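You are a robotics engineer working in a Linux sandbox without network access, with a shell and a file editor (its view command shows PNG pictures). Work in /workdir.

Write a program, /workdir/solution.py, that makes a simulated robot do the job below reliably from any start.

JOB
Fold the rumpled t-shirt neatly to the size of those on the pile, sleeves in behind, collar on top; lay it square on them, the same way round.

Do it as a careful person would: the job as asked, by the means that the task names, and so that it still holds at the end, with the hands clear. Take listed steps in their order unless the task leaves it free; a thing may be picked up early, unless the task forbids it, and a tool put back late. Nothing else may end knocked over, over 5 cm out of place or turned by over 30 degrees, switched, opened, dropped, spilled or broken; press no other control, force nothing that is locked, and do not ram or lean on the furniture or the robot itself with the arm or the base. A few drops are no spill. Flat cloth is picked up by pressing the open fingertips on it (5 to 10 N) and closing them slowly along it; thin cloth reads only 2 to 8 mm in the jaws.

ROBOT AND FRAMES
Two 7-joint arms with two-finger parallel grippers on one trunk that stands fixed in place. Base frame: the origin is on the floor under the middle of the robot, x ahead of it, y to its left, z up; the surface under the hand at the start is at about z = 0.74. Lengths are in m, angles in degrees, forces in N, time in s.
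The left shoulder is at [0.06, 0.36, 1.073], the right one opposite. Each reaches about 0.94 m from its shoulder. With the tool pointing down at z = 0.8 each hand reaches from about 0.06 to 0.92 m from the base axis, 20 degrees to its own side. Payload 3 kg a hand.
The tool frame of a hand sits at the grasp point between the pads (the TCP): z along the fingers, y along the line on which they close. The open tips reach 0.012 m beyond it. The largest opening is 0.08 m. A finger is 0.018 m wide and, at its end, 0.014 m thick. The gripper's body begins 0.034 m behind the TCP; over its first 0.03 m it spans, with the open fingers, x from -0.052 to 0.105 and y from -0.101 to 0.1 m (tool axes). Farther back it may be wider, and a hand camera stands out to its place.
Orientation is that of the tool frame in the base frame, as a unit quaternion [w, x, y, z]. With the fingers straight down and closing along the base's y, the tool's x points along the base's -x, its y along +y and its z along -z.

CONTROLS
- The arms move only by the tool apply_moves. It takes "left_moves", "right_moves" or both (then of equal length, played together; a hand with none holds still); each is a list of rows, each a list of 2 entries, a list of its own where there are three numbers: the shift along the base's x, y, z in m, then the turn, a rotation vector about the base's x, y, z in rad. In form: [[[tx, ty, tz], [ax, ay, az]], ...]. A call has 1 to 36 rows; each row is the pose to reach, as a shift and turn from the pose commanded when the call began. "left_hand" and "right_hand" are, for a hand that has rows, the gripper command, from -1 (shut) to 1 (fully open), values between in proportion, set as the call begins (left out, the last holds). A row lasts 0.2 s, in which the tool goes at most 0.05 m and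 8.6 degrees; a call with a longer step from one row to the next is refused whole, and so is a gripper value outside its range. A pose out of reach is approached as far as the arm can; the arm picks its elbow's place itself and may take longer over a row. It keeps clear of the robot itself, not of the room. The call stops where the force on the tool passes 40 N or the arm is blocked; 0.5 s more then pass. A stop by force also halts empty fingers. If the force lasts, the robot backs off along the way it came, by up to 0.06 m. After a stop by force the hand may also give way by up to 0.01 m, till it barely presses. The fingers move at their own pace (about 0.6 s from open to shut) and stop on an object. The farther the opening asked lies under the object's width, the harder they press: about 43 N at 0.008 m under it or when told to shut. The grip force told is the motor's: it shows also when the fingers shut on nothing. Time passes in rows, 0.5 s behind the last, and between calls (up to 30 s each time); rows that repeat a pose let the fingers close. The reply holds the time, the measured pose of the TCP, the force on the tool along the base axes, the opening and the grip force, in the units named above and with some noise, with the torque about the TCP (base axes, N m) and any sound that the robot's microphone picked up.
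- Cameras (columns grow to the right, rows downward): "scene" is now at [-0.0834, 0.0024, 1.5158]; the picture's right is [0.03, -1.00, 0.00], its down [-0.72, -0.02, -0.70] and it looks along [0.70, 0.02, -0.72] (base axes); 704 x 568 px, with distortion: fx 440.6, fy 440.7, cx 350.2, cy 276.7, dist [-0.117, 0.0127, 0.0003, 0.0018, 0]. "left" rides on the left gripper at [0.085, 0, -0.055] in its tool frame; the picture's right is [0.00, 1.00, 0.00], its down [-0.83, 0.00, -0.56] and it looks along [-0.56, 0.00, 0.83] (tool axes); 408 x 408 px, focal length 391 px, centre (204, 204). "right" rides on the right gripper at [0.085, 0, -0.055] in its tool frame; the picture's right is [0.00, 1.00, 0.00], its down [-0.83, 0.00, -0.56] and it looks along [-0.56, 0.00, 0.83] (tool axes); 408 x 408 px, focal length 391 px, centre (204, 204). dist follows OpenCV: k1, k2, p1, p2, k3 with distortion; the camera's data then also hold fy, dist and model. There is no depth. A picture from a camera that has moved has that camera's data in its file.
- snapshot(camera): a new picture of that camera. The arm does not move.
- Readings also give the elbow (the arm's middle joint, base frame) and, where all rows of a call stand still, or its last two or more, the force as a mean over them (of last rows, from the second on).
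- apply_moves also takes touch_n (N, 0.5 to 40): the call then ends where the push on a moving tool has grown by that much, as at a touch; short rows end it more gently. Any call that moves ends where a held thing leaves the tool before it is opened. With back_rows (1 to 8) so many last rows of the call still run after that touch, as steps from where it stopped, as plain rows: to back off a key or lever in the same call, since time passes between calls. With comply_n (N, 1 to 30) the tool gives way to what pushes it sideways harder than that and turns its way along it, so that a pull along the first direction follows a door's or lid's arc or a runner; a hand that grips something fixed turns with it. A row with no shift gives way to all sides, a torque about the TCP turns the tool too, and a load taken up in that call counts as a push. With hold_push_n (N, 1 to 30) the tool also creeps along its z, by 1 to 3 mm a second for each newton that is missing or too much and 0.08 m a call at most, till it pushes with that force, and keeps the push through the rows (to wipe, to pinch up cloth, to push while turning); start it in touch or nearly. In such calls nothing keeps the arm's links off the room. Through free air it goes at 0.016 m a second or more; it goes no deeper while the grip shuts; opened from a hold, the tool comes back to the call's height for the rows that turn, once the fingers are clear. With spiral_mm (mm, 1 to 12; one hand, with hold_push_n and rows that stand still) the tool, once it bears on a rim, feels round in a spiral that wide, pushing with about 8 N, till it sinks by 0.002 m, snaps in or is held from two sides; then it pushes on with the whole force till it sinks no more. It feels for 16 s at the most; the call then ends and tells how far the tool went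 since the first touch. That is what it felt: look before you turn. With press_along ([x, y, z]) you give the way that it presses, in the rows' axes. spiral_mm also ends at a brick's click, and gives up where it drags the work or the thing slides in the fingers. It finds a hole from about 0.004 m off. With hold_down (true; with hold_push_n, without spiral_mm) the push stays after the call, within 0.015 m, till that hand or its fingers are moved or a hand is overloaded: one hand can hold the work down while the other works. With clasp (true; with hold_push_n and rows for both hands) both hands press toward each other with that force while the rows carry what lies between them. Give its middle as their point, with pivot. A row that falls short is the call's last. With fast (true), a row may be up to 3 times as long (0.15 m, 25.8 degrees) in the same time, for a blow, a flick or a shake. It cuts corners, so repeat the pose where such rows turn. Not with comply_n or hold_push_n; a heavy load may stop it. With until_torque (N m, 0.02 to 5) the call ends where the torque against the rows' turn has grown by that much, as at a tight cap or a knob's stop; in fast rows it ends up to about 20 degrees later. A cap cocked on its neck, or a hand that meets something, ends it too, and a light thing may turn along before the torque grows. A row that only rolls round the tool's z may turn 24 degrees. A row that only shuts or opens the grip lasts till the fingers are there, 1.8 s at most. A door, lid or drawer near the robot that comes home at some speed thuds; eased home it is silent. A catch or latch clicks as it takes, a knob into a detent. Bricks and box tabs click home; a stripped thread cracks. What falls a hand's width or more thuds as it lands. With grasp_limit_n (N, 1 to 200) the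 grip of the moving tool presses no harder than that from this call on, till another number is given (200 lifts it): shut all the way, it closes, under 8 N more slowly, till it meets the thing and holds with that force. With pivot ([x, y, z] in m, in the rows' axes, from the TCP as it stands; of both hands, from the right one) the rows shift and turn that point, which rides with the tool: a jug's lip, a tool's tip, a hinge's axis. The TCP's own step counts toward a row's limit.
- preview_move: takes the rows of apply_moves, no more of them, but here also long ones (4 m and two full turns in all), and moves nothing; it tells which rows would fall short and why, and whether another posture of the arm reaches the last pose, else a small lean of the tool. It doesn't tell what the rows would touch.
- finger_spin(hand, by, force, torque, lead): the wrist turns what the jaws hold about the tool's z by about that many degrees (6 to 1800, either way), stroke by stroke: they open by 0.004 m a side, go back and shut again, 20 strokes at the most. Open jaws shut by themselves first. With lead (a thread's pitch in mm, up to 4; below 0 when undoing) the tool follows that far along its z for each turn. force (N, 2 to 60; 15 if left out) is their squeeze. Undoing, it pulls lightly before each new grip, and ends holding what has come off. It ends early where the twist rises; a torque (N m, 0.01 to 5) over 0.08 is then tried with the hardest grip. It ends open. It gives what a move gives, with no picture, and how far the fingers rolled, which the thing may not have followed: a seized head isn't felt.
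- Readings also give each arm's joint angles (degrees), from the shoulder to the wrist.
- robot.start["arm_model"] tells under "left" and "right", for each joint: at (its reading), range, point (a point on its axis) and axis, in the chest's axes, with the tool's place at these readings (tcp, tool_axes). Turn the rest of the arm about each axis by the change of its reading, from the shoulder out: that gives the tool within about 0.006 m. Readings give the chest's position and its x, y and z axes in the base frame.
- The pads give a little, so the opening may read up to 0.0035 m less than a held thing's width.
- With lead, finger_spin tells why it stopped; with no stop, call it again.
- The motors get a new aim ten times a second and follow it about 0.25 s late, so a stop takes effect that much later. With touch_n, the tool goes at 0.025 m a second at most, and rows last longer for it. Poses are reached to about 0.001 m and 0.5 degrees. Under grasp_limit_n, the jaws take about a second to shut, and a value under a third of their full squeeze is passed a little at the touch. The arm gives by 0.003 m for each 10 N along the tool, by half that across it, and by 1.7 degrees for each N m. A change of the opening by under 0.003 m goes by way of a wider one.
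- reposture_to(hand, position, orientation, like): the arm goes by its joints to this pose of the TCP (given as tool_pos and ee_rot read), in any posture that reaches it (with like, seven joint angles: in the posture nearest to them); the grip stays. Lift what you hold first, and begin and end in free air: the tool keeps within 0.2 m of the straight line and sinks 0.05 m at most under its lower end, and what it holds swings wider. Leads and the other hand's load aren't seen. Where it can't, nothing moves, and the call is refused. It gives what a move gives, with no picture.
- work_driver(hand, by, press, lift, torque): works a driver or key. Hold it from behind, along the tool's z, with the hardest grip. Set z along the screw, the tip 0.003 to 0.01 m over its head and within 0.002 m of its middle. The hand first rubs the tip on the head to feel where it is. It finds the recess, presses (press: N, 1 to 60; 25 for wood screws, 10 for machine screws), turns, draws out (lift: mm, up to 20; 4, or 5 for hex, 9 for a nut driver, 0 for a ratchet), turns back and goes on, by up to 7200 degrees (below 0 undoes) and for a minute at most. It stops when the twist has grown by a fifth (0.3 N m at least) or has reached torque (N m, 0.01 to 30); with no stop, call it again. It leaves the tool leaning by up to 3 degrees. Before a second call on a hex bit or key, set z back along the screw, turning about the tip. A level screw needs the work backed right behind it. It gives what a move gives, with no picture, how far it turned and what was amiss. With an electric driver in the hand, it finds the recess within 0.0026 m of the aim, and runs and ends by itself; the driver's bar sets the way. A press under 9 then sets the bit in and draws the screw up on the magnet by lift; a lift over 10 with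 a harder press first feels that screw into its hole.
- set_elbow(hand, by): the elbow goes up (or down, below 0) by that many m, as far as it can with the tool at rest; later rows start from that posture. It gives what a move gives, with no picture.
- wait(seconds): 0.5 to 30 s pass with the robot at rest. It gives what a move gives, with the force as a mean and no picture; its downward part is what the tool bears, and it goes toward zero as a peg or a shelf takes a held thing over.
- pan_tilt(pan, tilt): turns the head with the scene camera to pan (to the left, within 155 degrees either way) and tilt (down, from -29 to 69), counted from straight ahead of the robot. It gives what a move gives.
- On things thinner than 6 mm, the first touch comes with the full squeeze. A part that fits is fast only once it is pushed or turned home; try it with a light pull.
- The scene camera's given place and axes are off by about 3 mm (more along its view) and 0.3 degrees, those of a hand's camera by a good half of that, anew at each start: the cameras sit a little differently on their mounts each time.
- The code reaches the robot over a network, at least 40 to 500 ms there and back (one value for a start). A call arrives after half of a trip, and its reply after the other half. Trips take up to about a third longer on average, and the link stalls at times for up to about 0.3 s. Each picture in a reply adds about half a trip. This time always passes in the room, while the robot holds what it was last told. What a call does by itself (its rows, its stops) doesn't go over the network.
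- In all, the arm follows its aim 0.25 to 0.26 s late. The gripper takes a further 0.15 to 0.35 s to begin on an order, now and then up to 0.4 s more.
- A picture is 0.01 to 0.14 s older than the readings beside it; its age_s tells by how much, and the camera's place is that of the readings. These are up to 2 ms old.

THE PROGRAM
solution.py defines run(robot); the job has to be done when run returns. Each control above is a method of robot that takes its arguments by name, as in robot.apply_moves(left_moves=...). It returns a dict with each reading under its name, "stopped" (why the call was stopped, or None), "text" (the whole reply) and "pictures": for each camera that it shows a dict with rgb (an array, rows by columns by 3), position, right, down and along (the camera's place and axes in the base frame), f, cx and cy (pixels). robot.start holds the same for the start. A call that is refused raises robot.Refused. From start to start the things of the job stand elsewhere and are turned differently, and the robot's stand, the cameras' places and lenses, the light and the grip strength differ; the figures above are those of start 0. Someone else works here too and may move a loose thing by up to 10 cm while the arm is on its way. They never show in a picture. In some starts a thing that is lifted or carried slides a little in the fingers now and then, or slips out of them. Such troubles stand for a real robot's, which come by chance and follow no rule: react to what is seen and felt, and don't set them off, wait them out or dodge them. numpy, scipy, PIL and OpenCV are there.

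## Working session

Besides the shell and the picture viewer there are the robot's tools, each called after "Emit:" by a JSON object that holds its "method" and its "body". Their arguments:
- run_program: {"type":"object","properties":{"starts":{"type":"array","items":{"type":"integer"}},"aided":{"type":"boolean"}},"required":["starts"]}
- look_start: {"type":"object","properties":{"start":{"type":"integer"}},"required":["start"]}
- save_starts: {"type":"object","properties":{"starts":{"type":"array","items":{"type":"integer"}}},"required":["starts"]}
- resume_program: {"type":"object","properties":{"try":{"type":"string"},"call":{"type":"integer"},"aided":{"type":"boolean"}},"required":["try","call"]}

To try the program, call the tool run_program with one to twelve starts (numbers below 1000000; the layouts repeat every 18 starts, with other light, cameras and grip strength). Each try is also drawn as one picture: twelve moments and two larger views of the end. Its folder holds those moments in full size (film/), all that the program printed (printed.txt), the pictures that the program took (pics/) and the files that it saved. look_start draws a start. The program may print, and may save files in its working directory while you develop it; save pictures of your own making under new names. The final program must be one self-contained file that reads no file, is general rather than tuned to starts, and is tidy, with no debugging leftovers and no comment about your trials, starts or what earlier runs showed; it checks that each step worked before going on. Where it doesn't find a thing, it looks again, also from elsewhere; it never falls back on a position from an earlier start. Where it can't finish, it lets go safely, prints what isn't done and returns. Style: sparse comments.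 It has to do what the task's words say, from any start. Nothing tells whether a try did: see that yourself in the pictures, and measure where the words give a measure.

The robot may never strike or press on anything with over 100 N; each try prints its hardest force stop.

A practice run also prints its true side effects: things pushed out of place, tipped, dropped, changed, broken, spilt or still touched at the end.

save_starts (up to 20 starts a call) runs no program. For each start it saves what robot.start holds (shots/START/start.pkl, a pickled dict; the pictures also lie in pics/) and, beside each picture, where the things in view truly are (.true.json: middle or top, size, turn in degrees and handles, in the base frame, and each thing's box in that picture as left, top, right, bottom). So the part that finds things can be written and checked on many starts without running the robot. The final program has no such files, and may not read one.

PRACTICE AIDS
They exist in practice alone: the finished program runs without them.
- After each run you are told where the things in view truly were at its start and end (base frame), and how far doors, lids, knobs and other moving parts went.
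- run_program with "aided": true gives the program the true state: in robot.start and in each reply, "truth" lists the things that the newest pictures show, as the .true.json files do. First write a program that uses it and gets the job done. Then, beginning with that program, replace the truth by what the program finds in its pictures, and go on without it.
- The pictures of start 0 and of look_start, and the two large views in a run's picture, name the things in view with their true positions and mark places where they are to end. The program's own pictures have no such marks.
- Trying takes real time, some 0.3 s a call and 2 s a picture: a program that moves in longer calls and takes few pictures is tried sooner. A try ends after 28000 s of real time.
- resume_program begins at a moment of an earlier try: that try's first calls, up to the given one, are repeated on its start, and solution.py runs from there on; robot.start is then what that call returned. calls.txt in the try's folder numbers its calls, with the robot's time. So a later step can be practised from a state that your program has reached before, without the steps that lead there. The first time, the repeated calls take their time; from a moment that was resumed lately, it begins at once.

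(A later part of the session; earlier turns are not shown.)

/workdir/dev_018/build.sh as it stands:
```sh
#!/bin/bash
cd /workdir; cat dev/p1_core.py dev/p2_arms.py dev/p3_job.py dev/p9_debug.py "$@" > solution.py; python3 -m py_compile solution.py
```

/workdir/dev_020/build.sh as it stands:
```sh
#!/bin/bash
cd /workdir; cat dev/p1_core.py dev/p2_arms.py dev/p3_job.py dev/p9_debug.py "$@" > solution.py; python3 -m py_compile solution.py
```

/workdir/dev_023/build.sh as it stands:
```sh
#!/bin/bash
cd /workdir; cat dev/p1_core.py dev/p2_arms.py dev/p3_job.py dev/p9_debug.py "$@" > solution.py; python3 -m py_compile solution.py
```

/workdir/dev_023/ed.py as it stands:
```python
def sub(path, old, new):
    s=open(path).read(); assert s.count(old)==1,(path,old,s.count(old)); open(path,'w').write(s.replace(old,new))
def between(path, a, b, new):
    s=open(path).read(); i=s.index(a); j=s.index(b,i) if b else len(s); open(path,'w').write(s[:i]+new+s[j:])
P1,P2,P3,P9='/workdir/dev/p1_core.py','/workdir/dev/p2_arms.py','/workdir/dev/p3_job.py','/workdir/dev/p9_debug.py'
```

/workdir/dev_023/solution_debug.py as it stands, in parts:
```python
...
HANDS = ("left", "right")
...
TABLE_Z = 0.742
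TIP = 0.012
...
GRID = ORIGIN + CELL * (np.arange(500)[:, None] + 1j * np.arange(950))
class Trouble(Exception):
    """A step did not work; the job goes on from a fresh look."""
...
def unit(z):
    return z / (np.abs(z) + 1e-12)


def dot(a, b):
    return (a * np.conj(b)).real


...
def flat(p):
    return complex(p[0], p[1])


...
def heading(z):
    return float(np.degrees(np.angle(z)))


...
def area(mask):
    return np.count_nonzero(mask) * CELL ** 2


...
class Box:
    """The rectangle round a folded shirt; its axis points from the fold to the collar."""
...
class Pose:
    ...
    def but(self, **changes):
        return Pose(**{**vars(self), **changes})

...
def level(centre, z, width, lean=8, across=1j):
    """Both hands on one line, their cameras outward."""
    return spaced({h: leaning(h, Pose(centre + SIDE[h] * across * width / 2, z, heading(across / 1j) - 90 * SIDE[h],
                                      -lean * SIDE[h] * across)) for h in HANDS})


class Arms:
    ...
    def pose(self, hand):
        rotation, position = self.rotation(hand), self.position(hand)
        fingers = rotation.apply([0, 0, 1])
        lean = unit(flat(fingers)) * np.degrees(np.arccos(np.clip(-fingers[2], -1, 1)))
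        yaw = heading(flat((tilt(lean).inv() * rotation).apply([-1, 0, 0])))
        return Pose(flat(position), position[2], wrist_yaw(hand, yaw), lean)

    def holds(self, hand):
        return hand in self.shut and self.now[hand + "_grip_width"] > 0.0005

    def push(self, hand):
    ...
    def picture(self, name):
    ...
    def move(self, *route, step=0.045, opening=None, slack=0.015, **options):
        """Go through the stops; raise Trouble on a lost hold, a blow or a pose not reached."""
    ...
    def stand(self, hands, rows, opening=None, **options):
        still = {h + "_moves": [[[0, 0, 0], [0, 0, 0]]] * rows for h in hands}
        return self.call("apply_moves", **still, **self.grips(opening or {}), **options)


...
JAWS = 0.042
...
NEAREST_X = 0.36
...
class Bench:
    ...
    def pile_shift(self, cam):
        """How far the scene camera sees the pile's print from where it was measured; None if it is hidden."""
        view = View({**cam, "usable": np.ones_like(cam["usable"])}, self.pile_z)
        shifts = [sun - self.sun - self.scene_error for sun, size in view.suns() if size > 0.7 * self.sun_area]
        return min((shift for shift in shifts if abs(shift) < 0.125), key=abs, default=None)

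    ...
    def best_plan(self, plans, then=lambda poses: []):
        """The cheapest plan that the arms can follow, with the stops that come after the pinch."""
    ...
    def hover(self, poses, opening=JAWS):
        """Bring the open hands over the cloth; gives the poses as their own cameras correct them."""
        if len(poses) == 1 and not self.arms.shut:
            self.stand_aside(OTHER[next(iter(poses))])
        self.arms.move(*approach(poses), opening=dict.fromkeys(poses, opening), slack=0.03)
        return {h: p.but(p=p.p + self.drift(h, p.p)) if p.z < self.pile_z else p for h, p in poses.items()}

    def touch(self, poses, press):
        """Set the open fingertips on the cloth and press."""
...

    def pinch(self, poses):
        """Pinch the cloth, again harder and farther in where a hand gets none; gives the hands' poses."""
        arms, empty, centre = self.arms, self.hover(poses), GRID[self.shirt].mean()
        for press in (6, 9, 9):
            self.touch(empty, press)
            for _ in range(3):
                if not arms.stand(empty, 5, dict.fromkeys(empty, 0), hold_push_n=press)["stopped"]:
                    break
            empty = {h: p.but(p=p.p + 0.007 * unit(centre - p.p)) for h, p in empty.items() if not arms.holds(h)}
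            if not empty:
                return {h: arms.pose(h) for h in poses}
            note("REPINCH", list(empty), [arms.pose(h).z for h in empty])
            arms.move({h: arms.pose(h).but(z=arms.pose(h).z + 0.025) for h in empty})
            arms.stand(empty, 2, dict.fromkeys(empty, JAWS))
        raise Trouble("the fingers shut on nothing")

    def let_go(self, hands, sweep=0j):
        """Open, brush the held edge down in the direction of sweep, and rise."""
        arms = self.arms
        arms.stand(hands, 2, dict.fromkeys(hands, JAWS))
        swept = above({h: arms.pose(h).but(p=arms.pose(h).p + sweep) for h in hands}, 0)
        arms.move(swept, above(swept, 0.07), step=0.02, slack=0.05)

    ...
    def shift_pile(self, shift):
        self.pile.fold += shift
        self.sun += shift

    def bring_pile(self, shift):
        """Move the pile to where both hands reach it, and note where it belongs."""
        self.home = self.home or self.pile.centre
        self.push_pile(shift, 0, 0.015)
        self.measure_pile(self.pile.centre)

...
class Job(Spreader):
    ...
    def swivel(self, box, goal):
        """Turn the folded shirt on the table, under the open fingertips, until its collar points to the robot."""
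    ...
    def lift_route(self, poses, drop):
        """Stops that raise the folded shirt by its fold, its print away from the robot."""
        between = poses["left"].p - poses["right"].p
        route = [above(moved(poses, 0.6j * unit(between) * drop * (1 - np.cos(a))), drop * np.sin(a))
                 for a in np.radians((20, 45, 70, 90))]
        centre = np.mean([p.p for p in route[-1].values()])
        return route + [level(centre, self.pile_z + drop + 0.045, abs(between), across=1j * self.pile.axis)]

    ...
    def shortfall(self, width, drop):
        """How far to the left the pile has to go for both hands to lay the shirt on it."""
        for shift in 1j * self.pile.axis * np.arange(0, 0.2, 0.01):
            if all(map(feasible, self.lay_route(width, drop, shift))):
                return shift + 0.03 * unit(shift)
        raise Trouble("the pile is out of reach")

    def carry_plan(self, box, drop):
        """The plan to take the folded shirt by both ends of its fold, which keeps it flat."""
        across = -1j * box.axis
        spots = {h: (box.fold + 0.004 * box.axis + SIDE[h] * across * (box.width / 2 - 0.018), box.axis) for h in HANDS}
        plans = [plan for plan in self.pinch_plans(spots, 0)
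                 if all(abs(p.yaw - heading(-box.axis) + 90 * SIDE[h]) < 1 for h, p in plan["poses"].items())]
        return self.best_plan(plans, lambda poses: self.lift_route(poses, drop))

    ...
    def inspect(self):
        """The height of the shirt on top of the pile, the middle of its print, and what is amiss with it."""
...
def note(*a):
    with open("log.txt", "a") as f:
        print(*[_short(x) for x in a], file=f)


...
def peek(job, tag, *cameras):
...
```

```bash
cd /workdir; sed -n '421,$p' dev/p3_job.py; cat dev/p9_debug.py; cat dev/x6.py
```

```text
            self.passes += self.passes % 7 == 6
            self.shake_out()

    def put_down(self):
        """Lay whatever the hands still hold on the free strip and open them."""
        arms = self.arms
        held = [h for h in HANDS if arms.holds(h)]
        with contextlib.suppress(Trouble):
            if held and arms.pose(held[0]).z > TABLE_Z + 0.15:
                if len(held) == 1:
                    self.stand_aside(OTHER[held[0]])
                    self.trail(held[0])
                else:
                    width = abs(arms.pose("left").p - arms.pose("right").p)
                    arms.move(level(complex(self.edge + 0.2, self.middle), arms.pose("left").z, width), slack=0.1)
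        with contextlib.suppress(Trouble):
            held = [h for h in HANDS if arms.holds(h)]
            if held:
                arms.move({h: leaning(h, arms.pose(h).but(z=min(arms.pose(h).z, TABLE_Z + 0.09))) for h in held}, slack=0.1)
        with contextlib.suppress(Trouble):
            if arms.shut:
                self.let_go(list(arms.shut))


# ---------------------------------------------------------------- folding

def arc(poses, travel, height):
    """Stops that carry each held edge by its travel, over a crease half way."""
    route = []
    for angle in np.radians(np.arange(20, 181, 20)):
        s, rise = (1 - np.cos(angle)) / 2, abs(np.sin(angle)) ** 0.7
        lifts = {h: rise * min(0.42 * abs(travel(p.p)), height) + 0.014 * s for h, p in poses.items()}
        route.append(spaced({h: leaning(h, p.but(p=p.p + s * travel(p.p), z=p.z + lifts[h])) for h, p in poses.items()}))
    return route


def moved(poses, shift, turn=0):
    return {h: p.but(p=p.p + shift, yaw=p.yaw + turn) for h, p in poses.items()}


class Job(Spreader):
    def __init__(self, robot):
        super().__init__(robot)
        self.folds, self.steps, self.axis = 0, 0, None

    @property
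    def half(self):
        return self.pile.width / 2 + 0.001

    def crease_plans(self, layout):
        """Plans to take the shirt, flat and print up, on the line of the far side's fold."""
        side = -np.sign(layout.axis.imag)
        hem, top = (layout.rim(complex(0.2, side * (self.half + out)), end) for end, out in ((-1, 0.004), (1, 0.008)))
        lies_flat = layout.covers(BODY_PANEL) > 0.93 and layout.excess() < 0.003 and area(self.print) > 0.6 * self.sun_area
        ends_show = abs(layout.local(hem).real) < 0.015 and abs(top - hem) > 0.385 and layout.covers(SLEEVES[side]) > 0.4
        note("crease?", lies_flat, ends_show, layout.local(hem).real, abs(top - hem), layout.covers(SLEEVES[side]), layout.corner("hem", side, 0.02))
        if not (lies_flat and ends_show and (layout.corner("hem", side, 0.02) or self.passes > 3)):
            return []
        return [plan for plan in self.pair_plans(hem + 0.014 * layout.axis, top - 0.016 * layout.axis)
                if side * dot(plan["poses"]["left"].p - plan["poses"]["right"].p, layout.axis) < 0]

    def fold_first_side(self, layout):
        """Hang the shirt from the crease, so that the flap falls against its back, and lay it down on its front."""
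        plan = self.best_plan(self.crease_plans(layout))
        if not plan:
            return self.spread(layout)
        note("STEP crease", plan["cost"])
        depth = CUT["sleeve"].imag + self.half
        self.pinch(plan["poses"])
        self.folds = 1
        self.lay_toward(self.hang(0.395, TABLE_Z + depth + 0.07), depth, 0.025)

    def turn_over(self, plans, travel, height):
        """Pinch by the best of the plans and lay the held edge down where travel takes it."""
        plan = self.best_plan(plans, lambda poses: arc(poses, travel, height))
        if not plan:
            raise Trouble("the next fold is out of reach")
        note("STEP turn", self.folds, plan["cost"], [(h, p.p, p.yaw, p.lean) for h, p in plan["poses"].items()])
        held = self.pinch(plan["poses"])
        self.folds += 1
        self.arms.move(*arc(held, travel, height), step=0.03, slack=0.025)
        self.let_go(list(held), 0.03 * unit(travel(next(iter(held.values())).p)))

    def fold_second_side(self, layout):
        side = np.sign(layout.shape.centre.imag)
        inward = -1j * side * layout.axis
        hem = layout.rim(layout.local(layout.rim(0.1 + 0.14j * side, -1)).real + 0.016, 1j * side)
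        sleeve = layout.corner("sleeve", side, 0.05) or layout.rim(CUT["sleeve"].real, 1j * side)
        first = np.mean([abs(layout.local(layout.rim(x, -1j * side)).imag) for x in (0.08, 0.16, 0.24, 0.32)])
        crease = layout.place(1j * side * (1.5 * self.half - first / 2))
        plans = self.pair_plans(hem + 0.002 * inward, sleeve + 0.01 * inward, inward, 45)
        plans += self.pair_plans(hem + 0.002 * inward, layout.rim(0.29 + 0.18j * side, 1) - 0.012 * layout.axis, inward, 45, 5)
        # The pinch draws the shirt toward the hands, and the bend takes up some cloth.
        self.turn_over(plans, lambda p: inward * (2 * dot(crease - p, inward) - 0.044), 0.09)

    def fold_in_half(self, layout):
        """Lay the hem on the shoulders, by its two corners or else by its middle."""
        left, right = (layout.local(layout.rim(0.03, 1j * side)).imag - 0.016 * side for side in (1, -1))
        a, b, middle = (layout.rim(complex(0.1, y), -1) + inset * layout.axis
                        for y, inset in ((left, 0.006), (right, 0.006), ((left + right) / 2, 0.014)))
        plans = self.pair_plans(a, b, layout.axis, 15)
        for hand in HANDS:
            plans += self.pinch_plans({hand: (middle, layout.axis)}, 15, 10)
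        shoulders = layout.place(0.388)
        self.turn_over(plans, lambda p: layout.axis * dot(shoulders - p, layout.axis), 0.12)

    def swivel(self, box, goal):
        """Turn the folded shirt on the table, under the open fingertips, until its collar points to the robot."""
        turn = heading(-self.pile.axis / box.axis)
        plans = [plan for hand in HANDS for plan in self.pinch_plans({hand: (box.centre, 1j * box.axis)}, 90)
                 if plan["poses"][hand].lean == 0 and abs(plan["poses"][hand].yaw + turn + 70 * SIDE[hand]) < 110]
        plan = self.best_plan(plans, lambda poses: [moved(poses, goal - box.centre, turn)])
        if not plan:
            raise Trouble("the folded shirt is out of reach")
        note("STEP swivel", turn, [(h, p.p, p.yaw) for h, p in plan["poses"].items()])
        self.axis = -self.pile.axis
        self.touch(self.hover(plan["poses"], 0.08), 4)
        end = moved({h: self.arms.pose(h) for h in plan["poses"]}, goal - box.centre, turn)
        self.arms.move(end, step=0.012, hold_push_n=4)
        self.arms.move(above(end, 0.07))

    def lift_route(self, poses, drop):
        """Stops that raise the folded shirt by its fold, its print away from the robot."""
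        between = poses["left"].p - poses["right"].p
        route = [above(moved(poses, 0.6j * unit(between) * drop * (1 - np.cos(a))), drop * np.sin(a))
                 for a in np.radians((20, 45, 70, 90))]
        centre = np.mean([p.p for p in route[-1].values()])
        return route + [level(centre, self.pile_z + drop + 0.045, abs(between), across=1j * self.pile.axis)]

    def lay_route(self, width, drop, shift=0j):
        """Stops that lay the hanging shirt on the pile, or where that would stand after a shift."""
        axis = self.pile.axis
        rest = self.pile.centre + shift + axis * (0.016 - drop / 2 + 0.004j)
        path = [(0.8, drop + 0.045), (1, drop + 0.045), (1, drop + 0.045), (1, drop + 0.005), (0.75, 0.75 * drop + 0.008),
                (0.5, 0.5 * drop + 0.01), (0.25, 0.25 * drop + 0.015), (0, 0.032)]
        return [level(rest + s * (drop + 0.01) * axis, self.pile_z + z, width, across=1j * axis) for s, z in path]

    def shortfall(self, width, drop):
        """How far to the left the pile has to go for both hands to lay the shirt on it."""
        for shift in 1j * self.pile.axis * np.arange(0, 0.2, 0.01):
            if all(map(feasible, self.lay_route(width, drop, shift))):
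                return shift + 0.03 * unit(shift)
        raise Trouble("the pile is out of reach")

    def carry_plan(self, box, drop):
        """The plan to take the folded shirt by both ends of its fold, which keeps it flat."""
        across = -1j * box.axis
        spots = {h: (box.fold + 0.004 * box.axis + SIDE[h] * across * (box.width / 2 - 0.018), box.axis) for h in HANDS}
        plans = [plan for plan in self.pinch_plans(spots, 0)
                 if all(abs(p.yaw - heading(-box.axis) + 90 * SIDE[h]) < 1 for h, p in plan["poses"].items())]
        return self.best_plan(plans, lambda poses: self.lift_route(poses, drop))

    def carry(self, plan, drop):
        note("STEP carry", plan["cost"], [(h, p.p, p.yaw, p.lean) for h, p in plan["poses"].items()])
        held = self.pinch(plan["poses"])
        self.folds = 4
        self.arms.move(*self.lift_route(held, drop), step=0.04, slack=0.03)
        shift = self.pile_shift(self.arms.picture("scene"))
        if shift and abs(shift) > 0.008:
            note("shift", shift)
            self.shift_pile(shift)
        self.arms.move(*self.lay_route(abs(held["left"].p - held["right"].p) + 0.003, drop), step=0.035, slack=0.02)
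        peek(self, "laid")
        self.let_go(HANDS, -0.025 * self.pile.axis)

    def deliver(self, layout):
        """Do the next of these: turn the folded shirt to the robot, bring the pile within reach, carry it over."""
        box = Box(layout)
        note("package", box.width, box.length, heading(box.axis), area(self.shirt))
        peek(self, "package", "left")
        drop, turned = box.length - 0.012, dot(box.axis, -self.pile.axis) > 0.9
        shift = self.shortfall(box.width - 0.03, drop)
        plan = turned and not shift and self.carry_plan(box, drop)
        if plan:
            self.carry(plan, drop)
        elif turned and shift:
            note("STEP bring", shift)
            self.bring_pile(shift)
        else:
            y = max(min(0, self.middle + 0.05), (self.pile.centre + shift).imag + 0.325)
            self.swivel(box, complex(max(self.edge + 0.15, NEAREST_X + 0.1), y))

    def inspect(self):
        """The height of the shirt on top of the pile, the middle of its print, and what is amiss with it."""
        self.park()
        view, z = self.top_view(self.pile.centre)
        sun, size = min(view.suns(), key=lambda s: abs(s[0] - self.sun), default=(self.sun, 0))
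        mask = grow(grow(view.cloth & (np.abs(GRID - self.pile.centre) < 0.25), -0.004), 0.004)
        turn = heading(view.rays(sun) / self.rays) / RAYS
        off = sun - self.sun - 0.008 * self.pile.axis
        low, high = np.percentile(pairs((GRID[mask] - self.pile.centre) / self.pile.axis), (0.5, 99.5), 0)
        spare = np.array([-low, high]) - [self.pile.length / 2, self.pile.width / 2]
        flaws = {"is creased": size < 0.72 * self.sun_area or z > self.pile_z + 0.045,
                 "is not square": abs(turn) > 7 or abs(off) > 0.02,
                 "stands out over the others": spare.max() > 0.026 or spare.sum(0).max() > 0.038}
        note("FINAL", z - self.pile_z, off / self.pile.axis, turn, spare.ravel().tolist(), size / self.sun_area, abs(view.rays(sun) / self.rays), [k for k, v in flaws.items() if v])
        return z, sun, " and ".join(flaw for flaw, found in flaws.items() if found)

    def take_off(self, point, z):
        """Lift the top shirt off the pile and lay it on the free strip."""
        poses = {hand: Pose(point, z + TIP, -90 * SIDE[hand]) for hand in HANDS}
        hand = "left" if span("left", poses["left"]) < ARM_SPAN - 0.03 else "right"
        held, spot = self.pinch({hand: poses[hand]})[hand], complex(self.edge + 0.18, self.middle)
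        self.folds = self.passes = 0
        route = [held.but(z=HANG_Z), held.but(p=spot + 0.08j, z=HANG_Z - 0.08), held.but(p=spot + 0.08j, z=TABLE_Z + 0.3),
                 held.but(p=spot - 0.1j, z=TABLE_Z + 0.07)]
        self.arms.move(*[{hand: leaning(hand, pose)} for pose in route], slack=0.05)
        self.let_go([hand])

    def settle(self):
        """True if the shirt lies well on the pile; else it goes back to the table."""
        self.return_pile()
        try:
            z, point, flaw = self.inspect()
        except Unseen:
            z, point, flaw = self.pile_z + 0.03, self.sun, "does not lie print up"
        if z < self.pile_z + 0.008:
            self.folds = 0
            raise Trouble("the shirt is not on the pile")
        if flaw and self.arms.now["clock"] > LAST_START:
            raise Spent(f"the shirt on the pile {flaw}")
        if flaw:
            note("STEP take off", flaw)
            self.take_off(point, z)
        return not flaw

    def recognise(self, folds):
        """The shirt's layout if it lies as it should after so many folds."""
        if folds == 1:
            layouts = [Layout(self.shirt, FLAT.sides_in(self.half, [side])) for side in (1, -1)]
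        else:
            layouts = [Layout(self.shirt, FLAT.sides_in(self.half) if folds == 2 else FOLDED, self.axis)]
        layout = max(layouts, key=lambda f: f.match)
        note("check", folds, layout.match, layout.misfit(), area(self.print), heading(layout.axis),
             [round(abs(layout.rim(x, 1j) - layout.rim(x, -1j)), 3) for x in (0.03, 0.1, 0.2, 0.3, 0.37)])
        draw(self, f"fold{folds}", [], layout)
        return layout if layout.misfit() < (0.021 if self.passes < 6 else 0.03) and area(self.print) < 0.002 else None

    def step(self):
        """Look, and do the next thing; True when the shirt lies as it should."""
        if self.pile is None:
            self.find_room()
        if self.folds == 4:
            return self.settle()
        if self.folds < 3:
            self.return_pile()
        self.park()
        shift = self.pile_shift(self.arms.picture("scene"))
        if shift and abs(shift) > 0.012:
            note("pile moved", shift)
            self.measure_pile(self.pile.centre + shift)
        self.survey()
        for folds in (self.folds, self.folds - 1):
            layout = folds > 0 and self.steps < 9 and self.recognise(folds)
            if layout:
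                self.folds, self.steps, self.axis = folds, self.steps + 1, layout.axis
                (self.fold_second_side, self.fold_in_half, self.deliver)[folds - 1](layout)
                return False
        self.folds = self.steps = 0
        layout = Layout(self.shirt)
        note("layout", layout.score, layout.match, layout.covers(BODY_PANEL), layout.excess(), area(self.print))
        draw(self, "survey", [c[0] for c in layout.corners], layout)
        self.fold_first_side(layout)
        return False

    def work(self):
        """Go on step by step; gives what is left undone, if anything."""
        troubles = 0
        while self.arms.now["clock"] < TIME_LIMIT:
            try:
                if self.step():
                    return None
                troubles = 0
            except Spent as why:
                return str(why)
            except Exception as why:
                note("TROUBLE", why, "" if isinstance(why, Trouble) else __import__("traceback").format_exc())
                self.put_down()
                troubles += 1
                if troubles == 12:
                    return f"the shirt does not lie folded on the pile ({why})"
                if isinstance(why, Unseen):
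                    self.look_elsewhere()
                    self.folds = 4 if self.pile else 0
        return "the shirt is not folded and checked on the pile in the time allowed"


def run(robot):
    job = Job(robot)
    undone = [job.work()]
    job.return_pile()
    undone.append(job.home and "the pile is not back in its place")
    with contextlib.suppress(Trouble):
        job.park()
    print("Not done: " + "; ".join(filter(None, undone)) + "." if any(undone) else "The shirt lies folded on the pile.")


# ---- development only
import time as _time
_count = [0, 0]


def _short(x):
    if isinstance(x, (list, tuple)):
        return "[" + ",".join(str(_short(y)) for y in x) + "]"
    return np.round(x, 3) if isinstance(x, (complex, float)) else x


def note(*a):
    with open("log.txt", "a") as f:
        print(*[_short(x) for x in a], file=f)


import os as _os, random as _random
_rng = _random.Random(_os.urandom(8))
_picks = {}
_defaults = {'cinset': (0.008, 0.02)}


def pick(name, *values):
    if name not in _picks:
        _picks[name] = _rng.choice(values or _defaults[name])
        note("pick", name, _picks[name])
    return _picks[name]


def peek(job, tag, *cameras):
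    for name in cameras or ("scene",):
        cam = job.arms.call("snapshot", camera=name)["pictures"][name]
        _count[1] += 1
        im = cam["rgb"][:, :, ::-1]
        if name == "scene":
            u, v, _ = project(cam, np.array([job.edge + 0.2, job.middle - 0.08, 0.85]))
            u, v = int(np.clip(u, 170, 704 - 170)), int(np.clip(v, 135, 568 - 135))
            im = im[v - 135:v + 135, u - 170:u + 170]
        cv2.imwrite(f"d{_count[1]:02d}_{tag}_{name}.png", (255 * (im / 255) ** 0.7).astype(np.uint8))


def draw(job, tag, points=(), layout=None, lines=()):
    _count[1] += 1
    rgb = job.views[0].rgb.copy()
    for v in job.views[1:]:
        if area(v.seen & job.shirt) > 0.93 * area(job.shirt):
            rgb[v.seen] = v.rgb[v.seen]
    im = (255 * (rgb[:, :, ::-1].clip(0, 255) / 255) ** 0.75).astype(np.uint8).copy()
    im[cells(Outline.of(job.shirt).points[::2])] = (0, 0, 255)
    if layout is not None:
        im[cells(layout.place(layout.shape.line.points))] = (255, 255, 255)
    for l in lines:
        im[cells(Outline(np.array(l)).points)] = (255, 0, 0)
    for p in points:
        i, j = cells(p)
        cv2.circle(im, (int(j), int(i)), 3, (255, 0, 255), 1)
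    i, j = cells(complex(job.edge, job.middle))
    im = im[max(i - 30, 0):i + 290, max(j - 225, 0):j + 175][::-1, ::-1]
    cv2.imwrite(f"d{_count[1]:02d}_{tag}.png", im)
    np.savez_compressed(f"d{_count[1]:02d}_{tag}.npz", shirt=job.shirt, print=job.print, edge=job.edge, middle=job.middle)
    note("draw", _count[1], tag, "after call", _count[0])


_plain = Arms.call


def _logged(self, name, **args):
    t = _time.time()
    r = _plain(self, name, **args)
    _count[0] += 1
    if name != "snapshot":
        extra = [l[:200] for l in r["text"].splitlines() if "short" in l or "sound" in l]
        note(f"[{_count[0]}] {name[:5]} t={r.get('clock')} real={_time.time() - t:.0f} {(r.get('stopped') or '')[:70]} {extra or ''}",
             *[f"{h[0]}:{np.round(self.position(h), 3).tolist()} w={self.now[h + '_grip_width'] * 1000:.1f} F={self.now[h + '_wrist_force']} e={np.round(self.now[h + '_elbow'], 2).tolist()}" for h in HANDS])
    return r


Arms.call = _logged


def _profile(self, box):
    z = (GRID[self.shirt] - box.fold) / box.axis
    out = []
    for lo, hi in ((0.015, 0.05), (0.13, 0.19)):
        part = z.imag[(z.real > lo) & (z.real < hi)]
        out += [round(1000 * abs(v)) for v in np.percentile(part, (1, 99))]
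    return out


def _deliver(self, layout):
    box, arms = Box(layout), self.arms
    drop, turned = box.length - 0.012, dot(box.axis, -self.pile.axis) > 0.9
    if not turned:
        return self.swivel(box, complex(max(self.edge + 0.15, NEAREST_X + 0.1), max(min(0, self.middle + 0.05), self.pile.centre.imag + 0.325)))
    variants = [(0.012, 0), (0.019, 0), (0.004, 9), (0.012, 9), (0.019, 9)]
    todo = _rng.sample(variants, 5) + _rng.sample(variants, 5)
    note("PROFILE", _profile(self, box), box.length)
    try:
        for k in range(5):
            across, drop = -1j * box.axis, box.length - 0.012
            width, press = min(box.width, 0.188) - 0.05, _rng.choice((6, 10))
            lean = np.degrees(np.arcsin((0.227 - width) / 0.4))
            way = dict(zip(HANDS, todo[2 * k:]))
            poses = level(box.fold, TABLE_Z + TIP, width, lean, across)
            poses = {h: p.but(p=p.p + way[h][0] * box.axis, lean=p.lean + way[h][1] * box.axis) for h, p in poses.items()}
            if not arms.can(*approach(poses), poses):
                note("NOPLAN", way)
                continue
            opening = {h: 0.052 if way[h][0] > 0.015 else JAWS for h in HANDS}
            arms.move(*approach(poses), opening=opening, slack=0.03)
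            poses = {h: p.but(p=p.p + self.drift(h, p.p)) for h, p in poses.items()}
            self.touch(poses, press)
            zs = [arms.pose(h).z for h in HANDS]
            for _ in range(3):
                if not arms.stand(poses, 5, dict.fromkeys(poses, 0), hold_push_n=press)["stopped"]:
                    break
            grip = [round(1000 * arms.now[h + "_grip_width"], 1) for h in HANDS]
            held = {h: arms.pose(h) for h in HANDS}
            note("GRIP", press, *[f"{h} {way[h][0]} {way[h][1]} {g} {z:.4f}" for h, g, z in zip(HANDS, grip, zs)])
            if min(grip) > 0.5:
                fold, width = (held["left"].p + held["right"].p) / 2, abs(dot(held["left"].p - held["right"].p, across)) + 0.003
                depth = {h: (way[h][0] - (way["left"][0] + way["right"][0]) / 2) for h in HANDS}
                fix = lambda stop: {h: p.but(z=p.z - depth[h] / 2) for h, p in stop.items()}
                lift = [level(fold + 0.6 * box.axis * drop * (1 - np.cos(a)), held["left"].z + drop * np.sin(a), width, lean + 4, across)
                        for a in np.radians((20, 45, 70, 90))]
                lift.append(level(fold + 0.6 * box.axis * drop, TABLE_Z + drop + 0.075, width, lean + 4))
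                arms.move(*map(fix, lift), step=0.04, slack=0.03)
                peek(self, f"hang")
                rest = complex(max(self.edge + 0.15, NEAREST_X + 0.1) + 0.1, fold.imag)
                path = [(0.8, drop + 0.045, 1), (1, drop + 0.045, 1), (1, drop + 0.045, 1), (1, drop + 0.005, 1), (0.75, 0.75 * drop + 0.008, 1),
                        (0.5, 0.5 * drop + 0.01, 1), (0.25, 0.25 * drop + 0.02, 1), (0, 0.032, 0)]
                arms.move(*[fix(level(rest - s * (drop + 0.01), TABLE_Z + z, width, lean + k * 4)) for s, z, k in path], step=0.035, slack=0.02)
            self.let_go(HANDS, 0.025)
            self.park()
            self.survey()
            layout = Layout(self.shirt, FOLDED, -1 + 0j)
            draw(self, f"after", [], layout)
            box = Box(layout)
            note("PROFILE", _profile(self, box), box.length, heading(-box.axis))
    except Trouble as why:
        note("TROUBLE", why)
        self.put_down()
    raise Spent("experiment")


Job.deliver = _deliver
TIME_LIMIT = 400
```

```bash
cd /workdir; cat > /tmp/e.py <<'EOF'
import sys; sys.path.insert(0,'/workdir/dev')
from ed import *
between(P3,'    def pinch(self, poses):','    def let_go(','''    def pinch(self, poses, opening=JAWS, presses=(6, 9, 9), least=0.0005, inward=None):
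        """Pinch the cloth, again and farther in where a hand gets too little; gives the hands' poses."""
        arms, todo, centre = self.arms, self.hover(poses, opening), GRID[self.shirt].mean()
        for again, press in enumerate(presses):
            if again:
                note("REPINCH", list(todo), [arms.pose(h).z for h in todo], [1000 * arms.width(h) for h in todo])
                arms.move({h: arms.pose(h).but(z=arms.pose(h).z + 0.025) for h in todo}, opening=dict.fromkeys(todo, opening))
            self.touch(todo, press)
            for _ in range(3):
                if not arms.stand(todo, 5, dict.fromkeys(todo, 0), hold_push_n=press)["stopped"]:
                    break
            todo = {h: p.but(p=p.p + 0.007 * (inward or unit(centre - p.p))) for h, p in todo.items() if arms.width(h) <= least}
            if not todo:
                break
        if not all(arms.holds(h) for h in poses):
            raise Trouble("the fingers shut on nothing")
        return {h: arms.pose(h) for h in poses}

''')
sub(P2,'''    def holds(self, hand):
        return hand in self.shut and self.now[hand + "_grip_width"] > 0.0005
''','''    def width(self, hand):
        return self.now[hand + "_grip_width"]

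    def holds(self, hand):
        return hand in self.shut and self.width(hand) > 0.0005
''')
sub(P3,'''class Job(Spreader):''','''def close_pair(centre, z, width, across, more=0):
    """Both hands close together on one line, leaned in so far that the wrists clear each other."""
    return level(centre, z, width, np.degrees(np.arcsin((0.227 - width) / 0.4)) + more, across)


class Job(Spreader):''')
between(P3,'    def lift_route(','    def shortfall(','''    def lift_route(self, poses, drop):
        """Stops that raise the folded shirt by its fold, its print away from the robot."""
        between = poses["left"].p - poses["right"].p
        centre, width, across = poses["right"].p + between / 2, abs(between) + 0.003, unit(between)
        back = 0.6j * across * drop
        route = [close_pair(centre + back * (1 - np.cos(a)), TABLE_Z + TIP + drop * np.sin(a), width, across, 4)
                 for a in np.radians((20, 45, 70, 90))]
        return route + [close_pair(centre + back, self.pile_z + drop + 0.05, width, 1j * self.pile.axis, 4)]

    def lay_route(self, width, drop, shift=0j):
        """Stops that lay the hanging shirt on the pile, or where that would stand after a shift."""
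        axis = self.pile.axis
        rest = self.pile.centre + shift + axis * (0.016 - drop / 2 + 0.004j)
        path = [(0.8, drop + 0.05), (1, drop + 0.05), (1, drop + 0.05), (1, drop + 0.005), (0.75, 0.75 * drop + 0.008),
                (0.5, 0.5 * drop + 0.01), (0.25, 0.25 * drop + 0.02), (0, 0.032)]
        return [close_pair(rest + s * (drop + 0.01) * axis, self.pile_z + z, width, 1j * axis, 4 * (s > 0)) for s, z in path]

''')
between(P3,'    def carry_plan(','    def inspect(','''    def carry_plan(self, box, width, drop):
        """The plan to take the folded shirt by both ends of its fold, through all its layers, which keeps it flat."""
        poses = close_pair(box.fold + 0.019 * box.axis, TABLE_Z + TIP, width, -1j * box.axis)
        plans = [{"cost": 0, "poses": poses}] if all(map(self.clears_pile, poses.values())) else []
        return self.best_plan(plans, lambda poses: self.lift_route(poses, drop))

    def carry(self, plan, drop):
        note("STEP carry", plan["cost"], [(h, p.p, p.yaw, p.lean) for h, p in plan["poses"].items()])
        held = self.pinch(plan["poses"], 0.052, (8, 9, 9), 0.005, self.axis)
        note("GRIP", *[1000 * self.arms.width(h) for h in HANDS])
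        self.folds = 4
        self.arms.move(*self.lift_route(held, drop), step=0.04, slack=0.03)
        shift = self.pile_shift(self.arms.picture("scene"))
        if shift and abs(shift) > 0.008:
            note("shift", shift)
            self.shift_pile(shift)
        self.arms.move(*self.lay_route(abs(held["left"].p - held["right"].p) + 0.003, drop), step=0.035, slack=0.02)
        peek(self, "laid")
        self.let_go(HANDS, -0.025 * self.pile.axis)

    def deliver(self, layout):
        """Do the next of these: turn the folded shirt to the robot, bring the pile within reach, carry it over."""
        box = Box(layout)
        note("package", box.width, box.length, heading(box.axis), area(self.shirt))
        peek(self, "package", "left")
        width, drop = min(box.width, self.pile.width + 0.013) - 0.05, box.length - 0.028
        turned, shift = dot(box.axis, -self.pile.axis) > 0.9, self.shortfall(width + 0.003, drop)
        plan = turned and not shift and self.carry_plan(box, width, drop)
        if plan:
            self.carry(plan, drop)
        elif turned and shift:
            note("STEP bring", shift)
            self.bring_pile(shift)
        else:
            y = max(min(0, self.middle + 0.05), (self.pile.centre + shift).imag + 0.325)
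            self.swivel(box, complex(max(self.edge + 0.15, NEAREST_X + 0.1), y))

''')
EOF
python3 /tmp/e.py && dev/build.sh && sed -n 1,118p dev/mock.py
```

```text
import sys,os,pickle,json,glob,importlib.util,traceback,shutil
import numpy as np,cv2
from scipy.spatial.transform import Rotation as R
sys.path.insert(0,'/workdir/dev'); import util
spec=importlib.util.spec_from_file_location('S','/workdir/solution.py'); S=importlib.util.module_from_spec(spec); spec.loader.exec_module(S)
G=S.GRID
def pile_of(k):
    t=json.load(open(f'/workdir/shots/{k}/pics/000_scene.true.json')); t=t if isinstance(t,list) else t.get('things',t)
    f=[x for x in t if 'folded' in json.dumps(x)]; f=max(f,key=lambda x:x['centre'][2]); return complex(*f['centre'][:2])
def sun(c): return (abs(G-c)<0.032)|((abs(G-c)<0.055)&(np.cos(12*np.angle(G-c))>0.4)&(abs(G-c)>0.035))
def warp(m,f):  # f: new point -> old point
    z=f(G); c=(z-S.ORIGIN)/S.CELL
    return cv2.remap(m.astype(np.uint8),c.imag.astype(np.float32),c.real.astype(np.float32),cv2.INTER_NEAREST)>0
class Mock:
    class Refused(Exception): pass
    def __init__(s,k,mode):
        st=pickle.load(open(f'/workdir/shots/{k}/start.pkl','rb')); s.scene=st['pictures']['scene']
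        s.pos={h:np.array(st[h+'_tool_pos'],float) for h in S.HANDS}; s.rot={h:R.from_quat(np.roll(st[h+'_ee_rot'],-1)) for h in S.HANDS}
        s.w={h:0.08 for h in S.HANDS}; s.held={}; s.t=0; s.pile=pile_of(k); s.edge=s.pile.real-0.215; s.top=0
        mid=max(0,s.pile.imag+0.375); axis=1; org=complex(s.edge+0.06,mid+0.02)
        s.cloth=S.paint(org+axis*S.FLAT.points); s.up=sun(org+axis*S.CHEST); s.down=s.up&False
        if mode%2: s.up,s.down=s.down,s.up
        s.fold(org+0.27,-S.toward(15)); s.up&=False; s.full=(org,axis,mode%2); s.first=True
        s.pilem=S.paint(s.pile+np.array([-.1145-.0945j,.1145-.0945j,.1145+.0945j,-.1145+.0945j])); s.pilesun=sun(s.pile-0.04)
        s.onpile=False; s.start=s.reply({n:s.pic(n) for n in ('scene','left','right')})
    def fold(s,p,inward):
        keep=S.dot(G-p,inward)>0; f=lambda z:z-2*S.dot(z-p,inward)*inward
        flap=warp(s.cloth&~keep,f); up=warp(s.down&~keep,f)
        s.up=(s.up&keep&~flap)|up; s.down&=keep; s.cloth=(s.cloth&keep)|flap
    def pic(s,n):
        if n=='scene': c=dict(s.scene)
        else:
            r=s.rot[n]; c=dict(position=s.pos[n]+r.apply([.085,0,-.055]),right=r.apply([0,1,0]),down=r.apply([-.829,0,-.559]),along=r.apply([-.559,0,.829]),f=391.,cx=204.,cy=204.,rgb=np.zeros((408,408,3)))
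        H,W=c['rgb'].shape[:2]; uv=np.stack(np.meshgrid(np.arange(W),np.arange(H)),-1).reshape(-1,2)
        d=util.ray(c,uv); im=np.full((H*W,3),150,np.uint8)
        def at(z):
            p=c['position']+d*((z-c['position'][2])/np.minimum(d[:,2],-1e-3))[:,None]; return p[:,0]+1j*p[:,1]
        p=at(0.744); im[p.real<s.edge]=(170,130,80); im[p.real<s.edge-0.015]=90
        def lay(p,m,u): i=S.cells(p); im[m[i]]=(40,120,118); im[u[i]]=(220,180,50)
        if not s.onpile: lay(p,s.cloth,s.up)
        lay(at(0.762),s.pilem,s.pilesun&False); lay(at(0.782),s.pilem,s.pilesun)
        if s.onpile: lay(at(0.797),s.cloth,s.up)
        c['rgb']=im.reshape(H,W,3); return c
    def reply(s,pics=None,text='',push=0):
        r=dict(clock=round(s.t,1),stopped=None,text=text,pictures=pics or {})
        for h in S.HANDS:
            r.update({h+'_tool_pos':s.pos[h].tolist(),h+'_ee_rot':np.roll(s.rot[h].as_quat(),1).tolist(),h+'_grip_width':s.w[h],h+'_wrist_force':[0,0,push],
              h+'_elbow':(S.SHOULDER[h]+[0.1,0,0.3]).tolist(),h+'_joint angles':[0]*7})
        return r
    def snapshot(s,camera): return s.reply({camera:s.pic(camera)})
    def pan_tilt(s,**k): return s.reply()
    def hanging(s):
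        if s.first: return 0.27,True
        a,b=s.held['left'],s.held['right']; beyond=S.dot(G[s.cloth].mean()-a,-1j*(a-b))>0
        return 0.45,(S.area(s.up)>0.002)!=beyond
    def reach(s,h,p,r):
        f=r.apply([0,0,1]); v=p-0.207*f-S.SHOULDER[h]; a=v@f
        return np.hypot(a,np.linalg.norm(v-a*f)-0.088)<0.719
    def preview_move(s,**k):
        ok=all(s.reach(h,s.pos[h]+t,R.from_rotvec(a)*s.rot[h]) for h in S.HANDS for t,a in k.get(h+'_moves',[]))
        return dict(text='' if ok else 'fall short',pictures={},stopped=None)
    def apply_moves(s,**k):
        rel=[h for h in S.HANDS if k.get(h+'_hand',-1)>-1 and h in s.held]
        if rel: s.release(rel)
        for h in S.HANDS:
            if h+'_hand' in k:
                s.w[h]=(k[h+'_hand']+1)*0.04; p=S.flat(s.pos[h])
                if s.w[h]==0 and S.grow(s.cloth,0.01)[S.cells(p)]: s.w[h]=0.003; s.held[h]=p; s.top=0; s.yaw0=s.rot[h]
            rows=k.get(h+'_moves')
            if not rows: continue
            assert len(rows)<=36; p0,r0=s.pos[h].copy(),s.rot[h]; last=(np.zeros(3),R.identity())
            for t,a in rows:
                assert np.linalg.norm(t-last[0])<=0.0501 and (R.from_rotvec(a)*last[1].inv()).magnitude()<=0.151,'long step'
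                last=(np.array(t),R.from_rotvec(a))
                if s.reach(h,p0+t,last[1]*r0): s.pos[h],s.rot[h]=p0+t,last[1]*r0
                if h in s.held:
                    s.top=max(s.top,s.pos[h][2])
                    if s.pos[h][2]>0.93: s.xtop=s.pos[h][0]
            d=s.pos[h][1]-s.pile.imag
            if 'touch_n' in k and s.pos[h][2]<0.77 and abs(s.pos[h][1]-p0[1])>0.02 and s.w[h]>0.07:
                sh=complex(0,s.pos[h][1]+0.103*np.sign(s.pos[h][1]-p0[1])-s.pile.imag); s.pile+=sh
                s.pilem,s.pilesun=(warp(x,lambda z:z-sh) for x in (s.pilem,s.pilesun))
                if s.onpile: s.cloth,s.up,s.down=(warp(x,lambda z:z-sh) for x in (s.cloth,s.up,s.down))
            if 'hold_push_n' in k: s.pos[h][2]=0.80 if s.onpile else 0.756
            if 'hold_push_n' in k and s.w[h]>0.07:
                a,b,u=S.flat(p0),S.flat(s.pos[h]),np.exp(1j*last[1].as_rotvec()[2]); s.cloth,s.up,s.down=(warp(x,lambda z:a+(z-b)/u) for x in (s.cloth,s.up,s.down))
            n=len(rows)
        s.t+=0.2*n+0.6
        return s.reply(push=6 if 'hold_push_n' in k else 0)
    def release(s,rel):
        now={h:S.flat(s.pos[h]) for h in rel}; old=s.held; s.held={}
        if s.onpile:
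            d=now[rel[0]]-old[rel[0]]; d+=0.015*S.unit(d); s.cloth,s.up,s.down=(warp(x,lambda z:z-d) for x in (s.cloth,s.up,s.down))
        elif s.top>0.97 and len(rel)==2:
            s.onpile=s.pos['right'][2]>0.79
            if s.first:
                org,axis,d=s.full; s.cloth=S.paint(org+axis*S.FLAT.points); s.up=sun(org+axis*S.CHEST); s.down=s.up&False
                if d: s.up,s.down=s.down,s.up
                s.first=False
            a,b=old['left'],old['right']; c,d=(now['left']+now['right'])/2,S.unit(now['left']-now['right']); m,u=(a+b)/2,S.unit(a-b)
            D=1 if c.real>s.xtop and not s.onpile else -1
            flip=(S.dot(G[s.cloth].mean()-m,-1j*u)>0)==(D>0)
            f=lambda z:m+u*(np.conj((z-c)/d) if flip else (z-c)/d)
            s.cloth,s.up,s.down=(warp(x,f) for x in ((s.cloth,s.down,s.up) if flip else (s.cloth,s.up,s.down)))
            if not s.onpile: s.fold(c+0.003*(-1j*d*D),1j*d*D)
        elif s.top>1.0:
            h,=rel; m=old[h]; u=S.unit(G[s.cloth].mean()-m); c=now[h]-0.012
            if S.area(s.up)>0.002: f=lambda z:m+u*(z-c)
            else: f=lambda z:m+u*np.conj(z-c); s.up,s.down=s.down,s.up
            s.cloth,s.up=warp(s.cloth,f),warp(s.up,f); s.onpile=abs(c-s.pile)<0.2
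        else:
            a,b=np.mean(list(old.values())),np.mean(list(now.values())); i=S.unit(b-a); s.fold((a+b)/2+(0.024 if abs(i.real)>0.7 else 0.009)*i,i)
for k in map(int,sys.argv[2:]):
    d=f'/tmp/mock/{k}'; shutil.rmtree(d,ignore_errors=True); os.makedirs(d); os.chdir(d); S._count[:]=[0,0]; S._picks.clear()
    m=Mock(k,int(sys.argv[1])); S.Job.hanging=lambda j:m.hanging()
    try: S.run(m)
    except Exception: traceback.print_exc()
    print(k,' | '.join(l.strip()[:110] for l in open('log.txt') if l.split()[0] in('STEP','TROUBLE','FINAL','preview','lay_toward','lay_away','shift','pushed')))
```

```bash
cd /workdir; nproc; time (for g in "0 1 2 3 4" "5 6 7 8 9" "10 11 12 13" "14 15 16 17"; do python3 dev/mock.py 1 $g > "/tmp/mock_${g// /_}.txt" 2>&1 & done; wait); cat /tmp/mock_*_*.txt | sed -E 's/STEP (turn|crease|edge|carry|swivel)[^|]*/\1 /g; s/lay_(toward|away)[^|]*\|//g' | cut -c1-420
```

```text
2
Still running in the background as job /tmp/bash_jobs.1000/dad9ae394d12 (pid 9710).
```

```bash
cat /tmp/bash_jobs.1000/dad9ae394d12/stdout /tmp/bash_jobs.1000/dad9ae394d12/stderr
```

```text
2
Not done: the shirt does not lie folded on the pile (the cloth is not where it was seen).
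0 edge |  crease |  turn | turn | swivel | carry | STEP take off does not lie print up | STEP ends | TROUBLE the cloth is not where it was seen | STEP ends | TROUBLE the cloth is not where it was seen | STEP ends | TROUBLE the cloth is not where it was seen | STEP ends | TROUBLE the cloth is not where it was seen | STEP ends | TROUBLE the cloth is not where it was seen | STEP ends | TROUBLE the cloth is not where it 
Not done: the shirt does not lie folded on the pile (the cloth is not where it was seen).
1 edge |  crease |  turn | turn | swivel | carry | STEP take off does not lie print up | STEP ends | TROUBLE the cloth is not where it was seen | STEP ends | TROUBLE the cloth is not where it was seen | STEP ends | TROUBLE the cloth is not where it was seen | STEP ends | TROUBLE the cloth is not where it was seen | STEP ends | TROUBLE the cloth is not where it was seen | STEP ends | TROUBLE the cloth is not where it 
Not done: the shirt does not lie folded on the pile (the cloth is not where it was seen).
2 edge |  crease |  turn | turn | swivel | carry | STEP take off does not lie print up | STEP ends | TROUBLE the cloth is not where it was seen | STEP ends | TROUBLE the cloth is not where it was seen | STEP ends | TROUBLE the cloth is not where it was seen | STEP ends | TROUBLE the cloth is not where it was seen | STEP ends | TROUBLE the cloth is not where it was seen | STEP ends | TROUBLE the cloth is not where it 
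Not done: the shirt does not lie folded on the pile (the cloth is not where it was seen).
3 edge |  crease |  turn | turn | swivel | carry | STEP take off does not lie print up | STEP ends | TROUBLE the cloth is not where it was seen | STEP ends | TROUBLE the cloth is not where it was seen | STEP ends | TROUBLE the cloth is not where it was seen | STEP ends | TROUBLE the cloth is not where it was seen | STEP ends | TROUBLE the cloth is not where it was seen | STEP ends | TROUBLE the cloth is not where it 
Not done: the shirt does not lie folded on the pile (the cloth is not where it was seen).
4 edge |  crease |  turn | turn | swivel | carry | STEP take off does not lie print up | STEP ends | TROUBLE the cloth is not where it was seen | STEP ends | TROUBLE the cloth is not where it was seen | STEP ends | TROUBLE the cloth is not where it was seen | STEP ends | TROUBLE the cloth is not where it was seen | STEP ends | TROUBLE the cloth is not where it was seen | STEP ends | TROUBLE the cloth is not where it 
/workdir/solution.py:327: RuntimeWarning: invalid value encountered in scalar divide
  return area(region & grow(self.mask, 0.006)) / area(region)
Not done: the shirt does not lie folded on the pile (the trailing tip is out of reach).
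10 STEP ends |  edge |  crease |  edge |  edge |  edge |  edge |  edge |  STEP ends |  STEP ends | TROUBLE the trailing tip is out of reach | STEP ends | TROUBLE the trailing tip is out of reach | STEP ends | TROUBLE the trailing tip is out of reach | STEP ends | TROUBLE the trailing tip is out of reach | STEP ends | TROUBLE the trailing tip is out of reach | STEP ends | TROUBLE the trailing tip is out of reach | STE
Not done: the shirt does not lie folded on the pile (the cloth is not where it was seen).
11 edge |  crease |  turn | turn | swivel | STEP bring 0.17j | pushed 0.17j 0.17 | carry | pushed -0.164j 0.164 | STEP take off does not lie print up | STEP ends | TROUBLE the cloth is not where it was seen | STEP ends | TROUBLE the cloth is not where it was seen | STEP ends | TROUBLE the cloth is not where it was seen | STEP ends | TROUBLE the cloth is not where it was seen | STEP ends | TROUBLE the cloth is not whe
Not done: the shirt does not lie folded on the pile (the cloth is not where it was seen).
12 edge |  crease |  turn | turn | swivel | carry | STEP take off does not lie print up | STEP ends |  STEP ends | TROUBLE the shirt was not found | FINAL 0.0 (-0.008-0j) -0.017 [-0.0,-0.0,-0.0,0.0] 1.006 1.01 [] | TROUBLE the shirt is not on the pile | STEP ends | TROUBLE the trailing tip is out of reach | STEP ends | TROUBLE the cloth is not where it was seen | STEP ends | TROUBLE the cloth is not where it was seen
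Not done: the shirt does not lie folded on the pile (no corner of the shirt is in reach).
13 edge |  crease |  turn | turn | swivel | carry | STEP take off does not lie print up | STEP ends |  STEP ends | TROUBLE no corner of the shirt is in reach | STEP ends | TROUBLE no corner of the shirt is in reach | STEP ends | TROUBLE no corner of the shirt is in reach | STEP ends | TROUBLE no corner of the shirt is in reach | STEP ends | TROUBLE no corner of the shirt is in reach | STEP ends | TROUBLE no corner of
Not done: the shirt does not lie folded on the pile (the cloth is not where it was seen).
14 edge |  crease |  turn | turn | swivel | carry | STEP take off does not lie print up | STEP ends | TROUBLE the cloth is not where it was seen | STEP ends | TROUBLE the cloth is not where it was seen | STEP ends | TROUBLE the cloth is not where it was seen | STEP ends | TROUBLE the cloth is not where it was seen | STEP ends | TROUBLE the cloth is not where it was seen | STEP ends | TROUBLE the cloth is not where it
Not done: the shirt does not lie folded on the pile (the cloth is not where it was seen).
15 edge |  crease |  turn | turn | swivel | carry | STEP take off does not lie print up | STEP ends | TROUBLE the cloth is not where it was seen | STEP ends | TROUBLE the cloth is not where it was seen | STEP ends | TROUBLE the cloth is not where it was seen | STEP ends | TROUBLE the cloth is not where it was seen | STEP ends | TROUBLE the cloth is not where it was seen | STEP ends | TROUBLE the cloth is not where it
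Not done: the shirt does not lie folded on the pile (the cloth is not where it was seen).
16 edge |  crease |  turn | turn | swivel | carry | STEP take off does not lie print up | STEP ends | TROUBLE the cloth is not where it was seen | STEP ends | TROUBLE the cloth is not where it was seen | STEP ends | TROUBLE the cloth is not where it was seen | STEP ends | TROUBLE the cloth is not where it was seen | STEP ends | TROUBLE the cloth is not where it was seen | STEP ends | TROUBLE the cloth is not where it
Not done: the shirt does not lie folded on the pile (the cloth is not where it was seen).
17 edge |  crease |  turn | turn | swivel | carry | STEP take off does not lie print up | STEP ends | TROUBLE the cloth is not where it was seen | STEP ends | TROUBLE the cloth is not where it was seen | STEP ends | TROUBLE the cloth is not where it was seen | STEP ends | TROUBLE the cloth is not where it was seen | STEP ends | TROUBLE the cloth is not where it was seen | STEP ends | TROUBLE the cloth is not where it
Not done: the shirt does not lie folded on the pile (the trailing tip is out of reach).
5 edge |  edge |  edge |  STEP ends |  edge |  edge |  edge |  STEP ends |  STEP ends |  STEP ends |  STEP ends |  STEP ends |  STEP ends |  STEP ends |  STEP ends |  STEP ends |  STEP ends |  STEP ends |  STEP ends |  STEP ends | TROUBLE the trailing tip is out of reach | STEP ends | TROUBLE the trailing tip is out of reach | STEP ends | TROUBLE the trailing tip is out of reach | STEP ends | TROUBLE the trailing tip
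Not done: the shirt does not lie folded on the pile (the shirt is not on the pile).
6 STEP ends |  edge |  edge |  edge |  edge |  edge |  edge |  STEP ends |  edge |  edge |  edge |  edge |  edge |  edge |  STEP ends |  edge |  STEP ends |  STEP ends |  STEP ends |  STEP ends |  STEP ends |  STEP ends |  STEP ends |  STEP ends |  STEP ends |  STEP ends |  STEP ends |  STEP ends |  STEP ends |  STEP ends |  STEP ends |  STEP ends |  STEP ends |  STEP ends |  STEP ends |  STEP ends |  TROUBLE the shi
Not done: the shirt does not lie folded on the pile (the cloth is not where it was seen).
7 edge |  crease |  turn | turn | swivel | carry | STEP take off does not lie print up | STEP ends | TROUBLE the cloth is not where it was seen | STEP ends | TROUBLE the cloth is not where it was seen | STEP ends | TROUBLE the cloth is not where it was seen | STEP ends | TROUBLE the cloth is not where it was seen | STEP ends | TROUBLE the cloth is not where it was seen | STEP ends | TROUBLE the cloth is not where it 
Not done: the shirt does not lie folded on the pile (the cloth is not where it was seen).
8 edge |  crease |  turn | turn | swivel | carry | STEP take off does not lie print up | STEP ends | TROUBLE the cloth is not where it was seen | STEP ends | TROUBLE the cloth is not where it was seen | STEP ends | TROUBLE the cloth is not where it was seen | STEP ends | TROUBLE the cloth is not where it was seen | STEP ends | TROUBLE the cloth is not where it was seen | STEP ends | TROUBLE the cloth is not where it 
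Not done: the shirt does not lie folded on the pile (the cloth is not where it was seen).
9 edge |  crease |  turn | turn | swivel | STEP bring 0.13j | pushed 0.13j 0.13 | carry | pushed -0.122j 0.122 | STEP take off does not lie print up | STEP ends | TROUBLE the cloth is not where it was seen | STEP ends | TROUBLE the cloth is not where it was seen | STEP ends | TROUBLE the cloth is not where it was seen | STEP ends | TROUBLE the cloth is not where it was seen | STEP ends | TROUBLE the cloth is not wher

real	11m36.811s
user	18m59.216s
sys	0m46.299s
```

```bash
cd /workdir; sed -i 's/s.w\[h\]=0.003; s.held/s.w[h]=0.008; s.held/' dev/mock.py; dev/build.sh; grep -c "experiment" solution.py
```

```text
0
```

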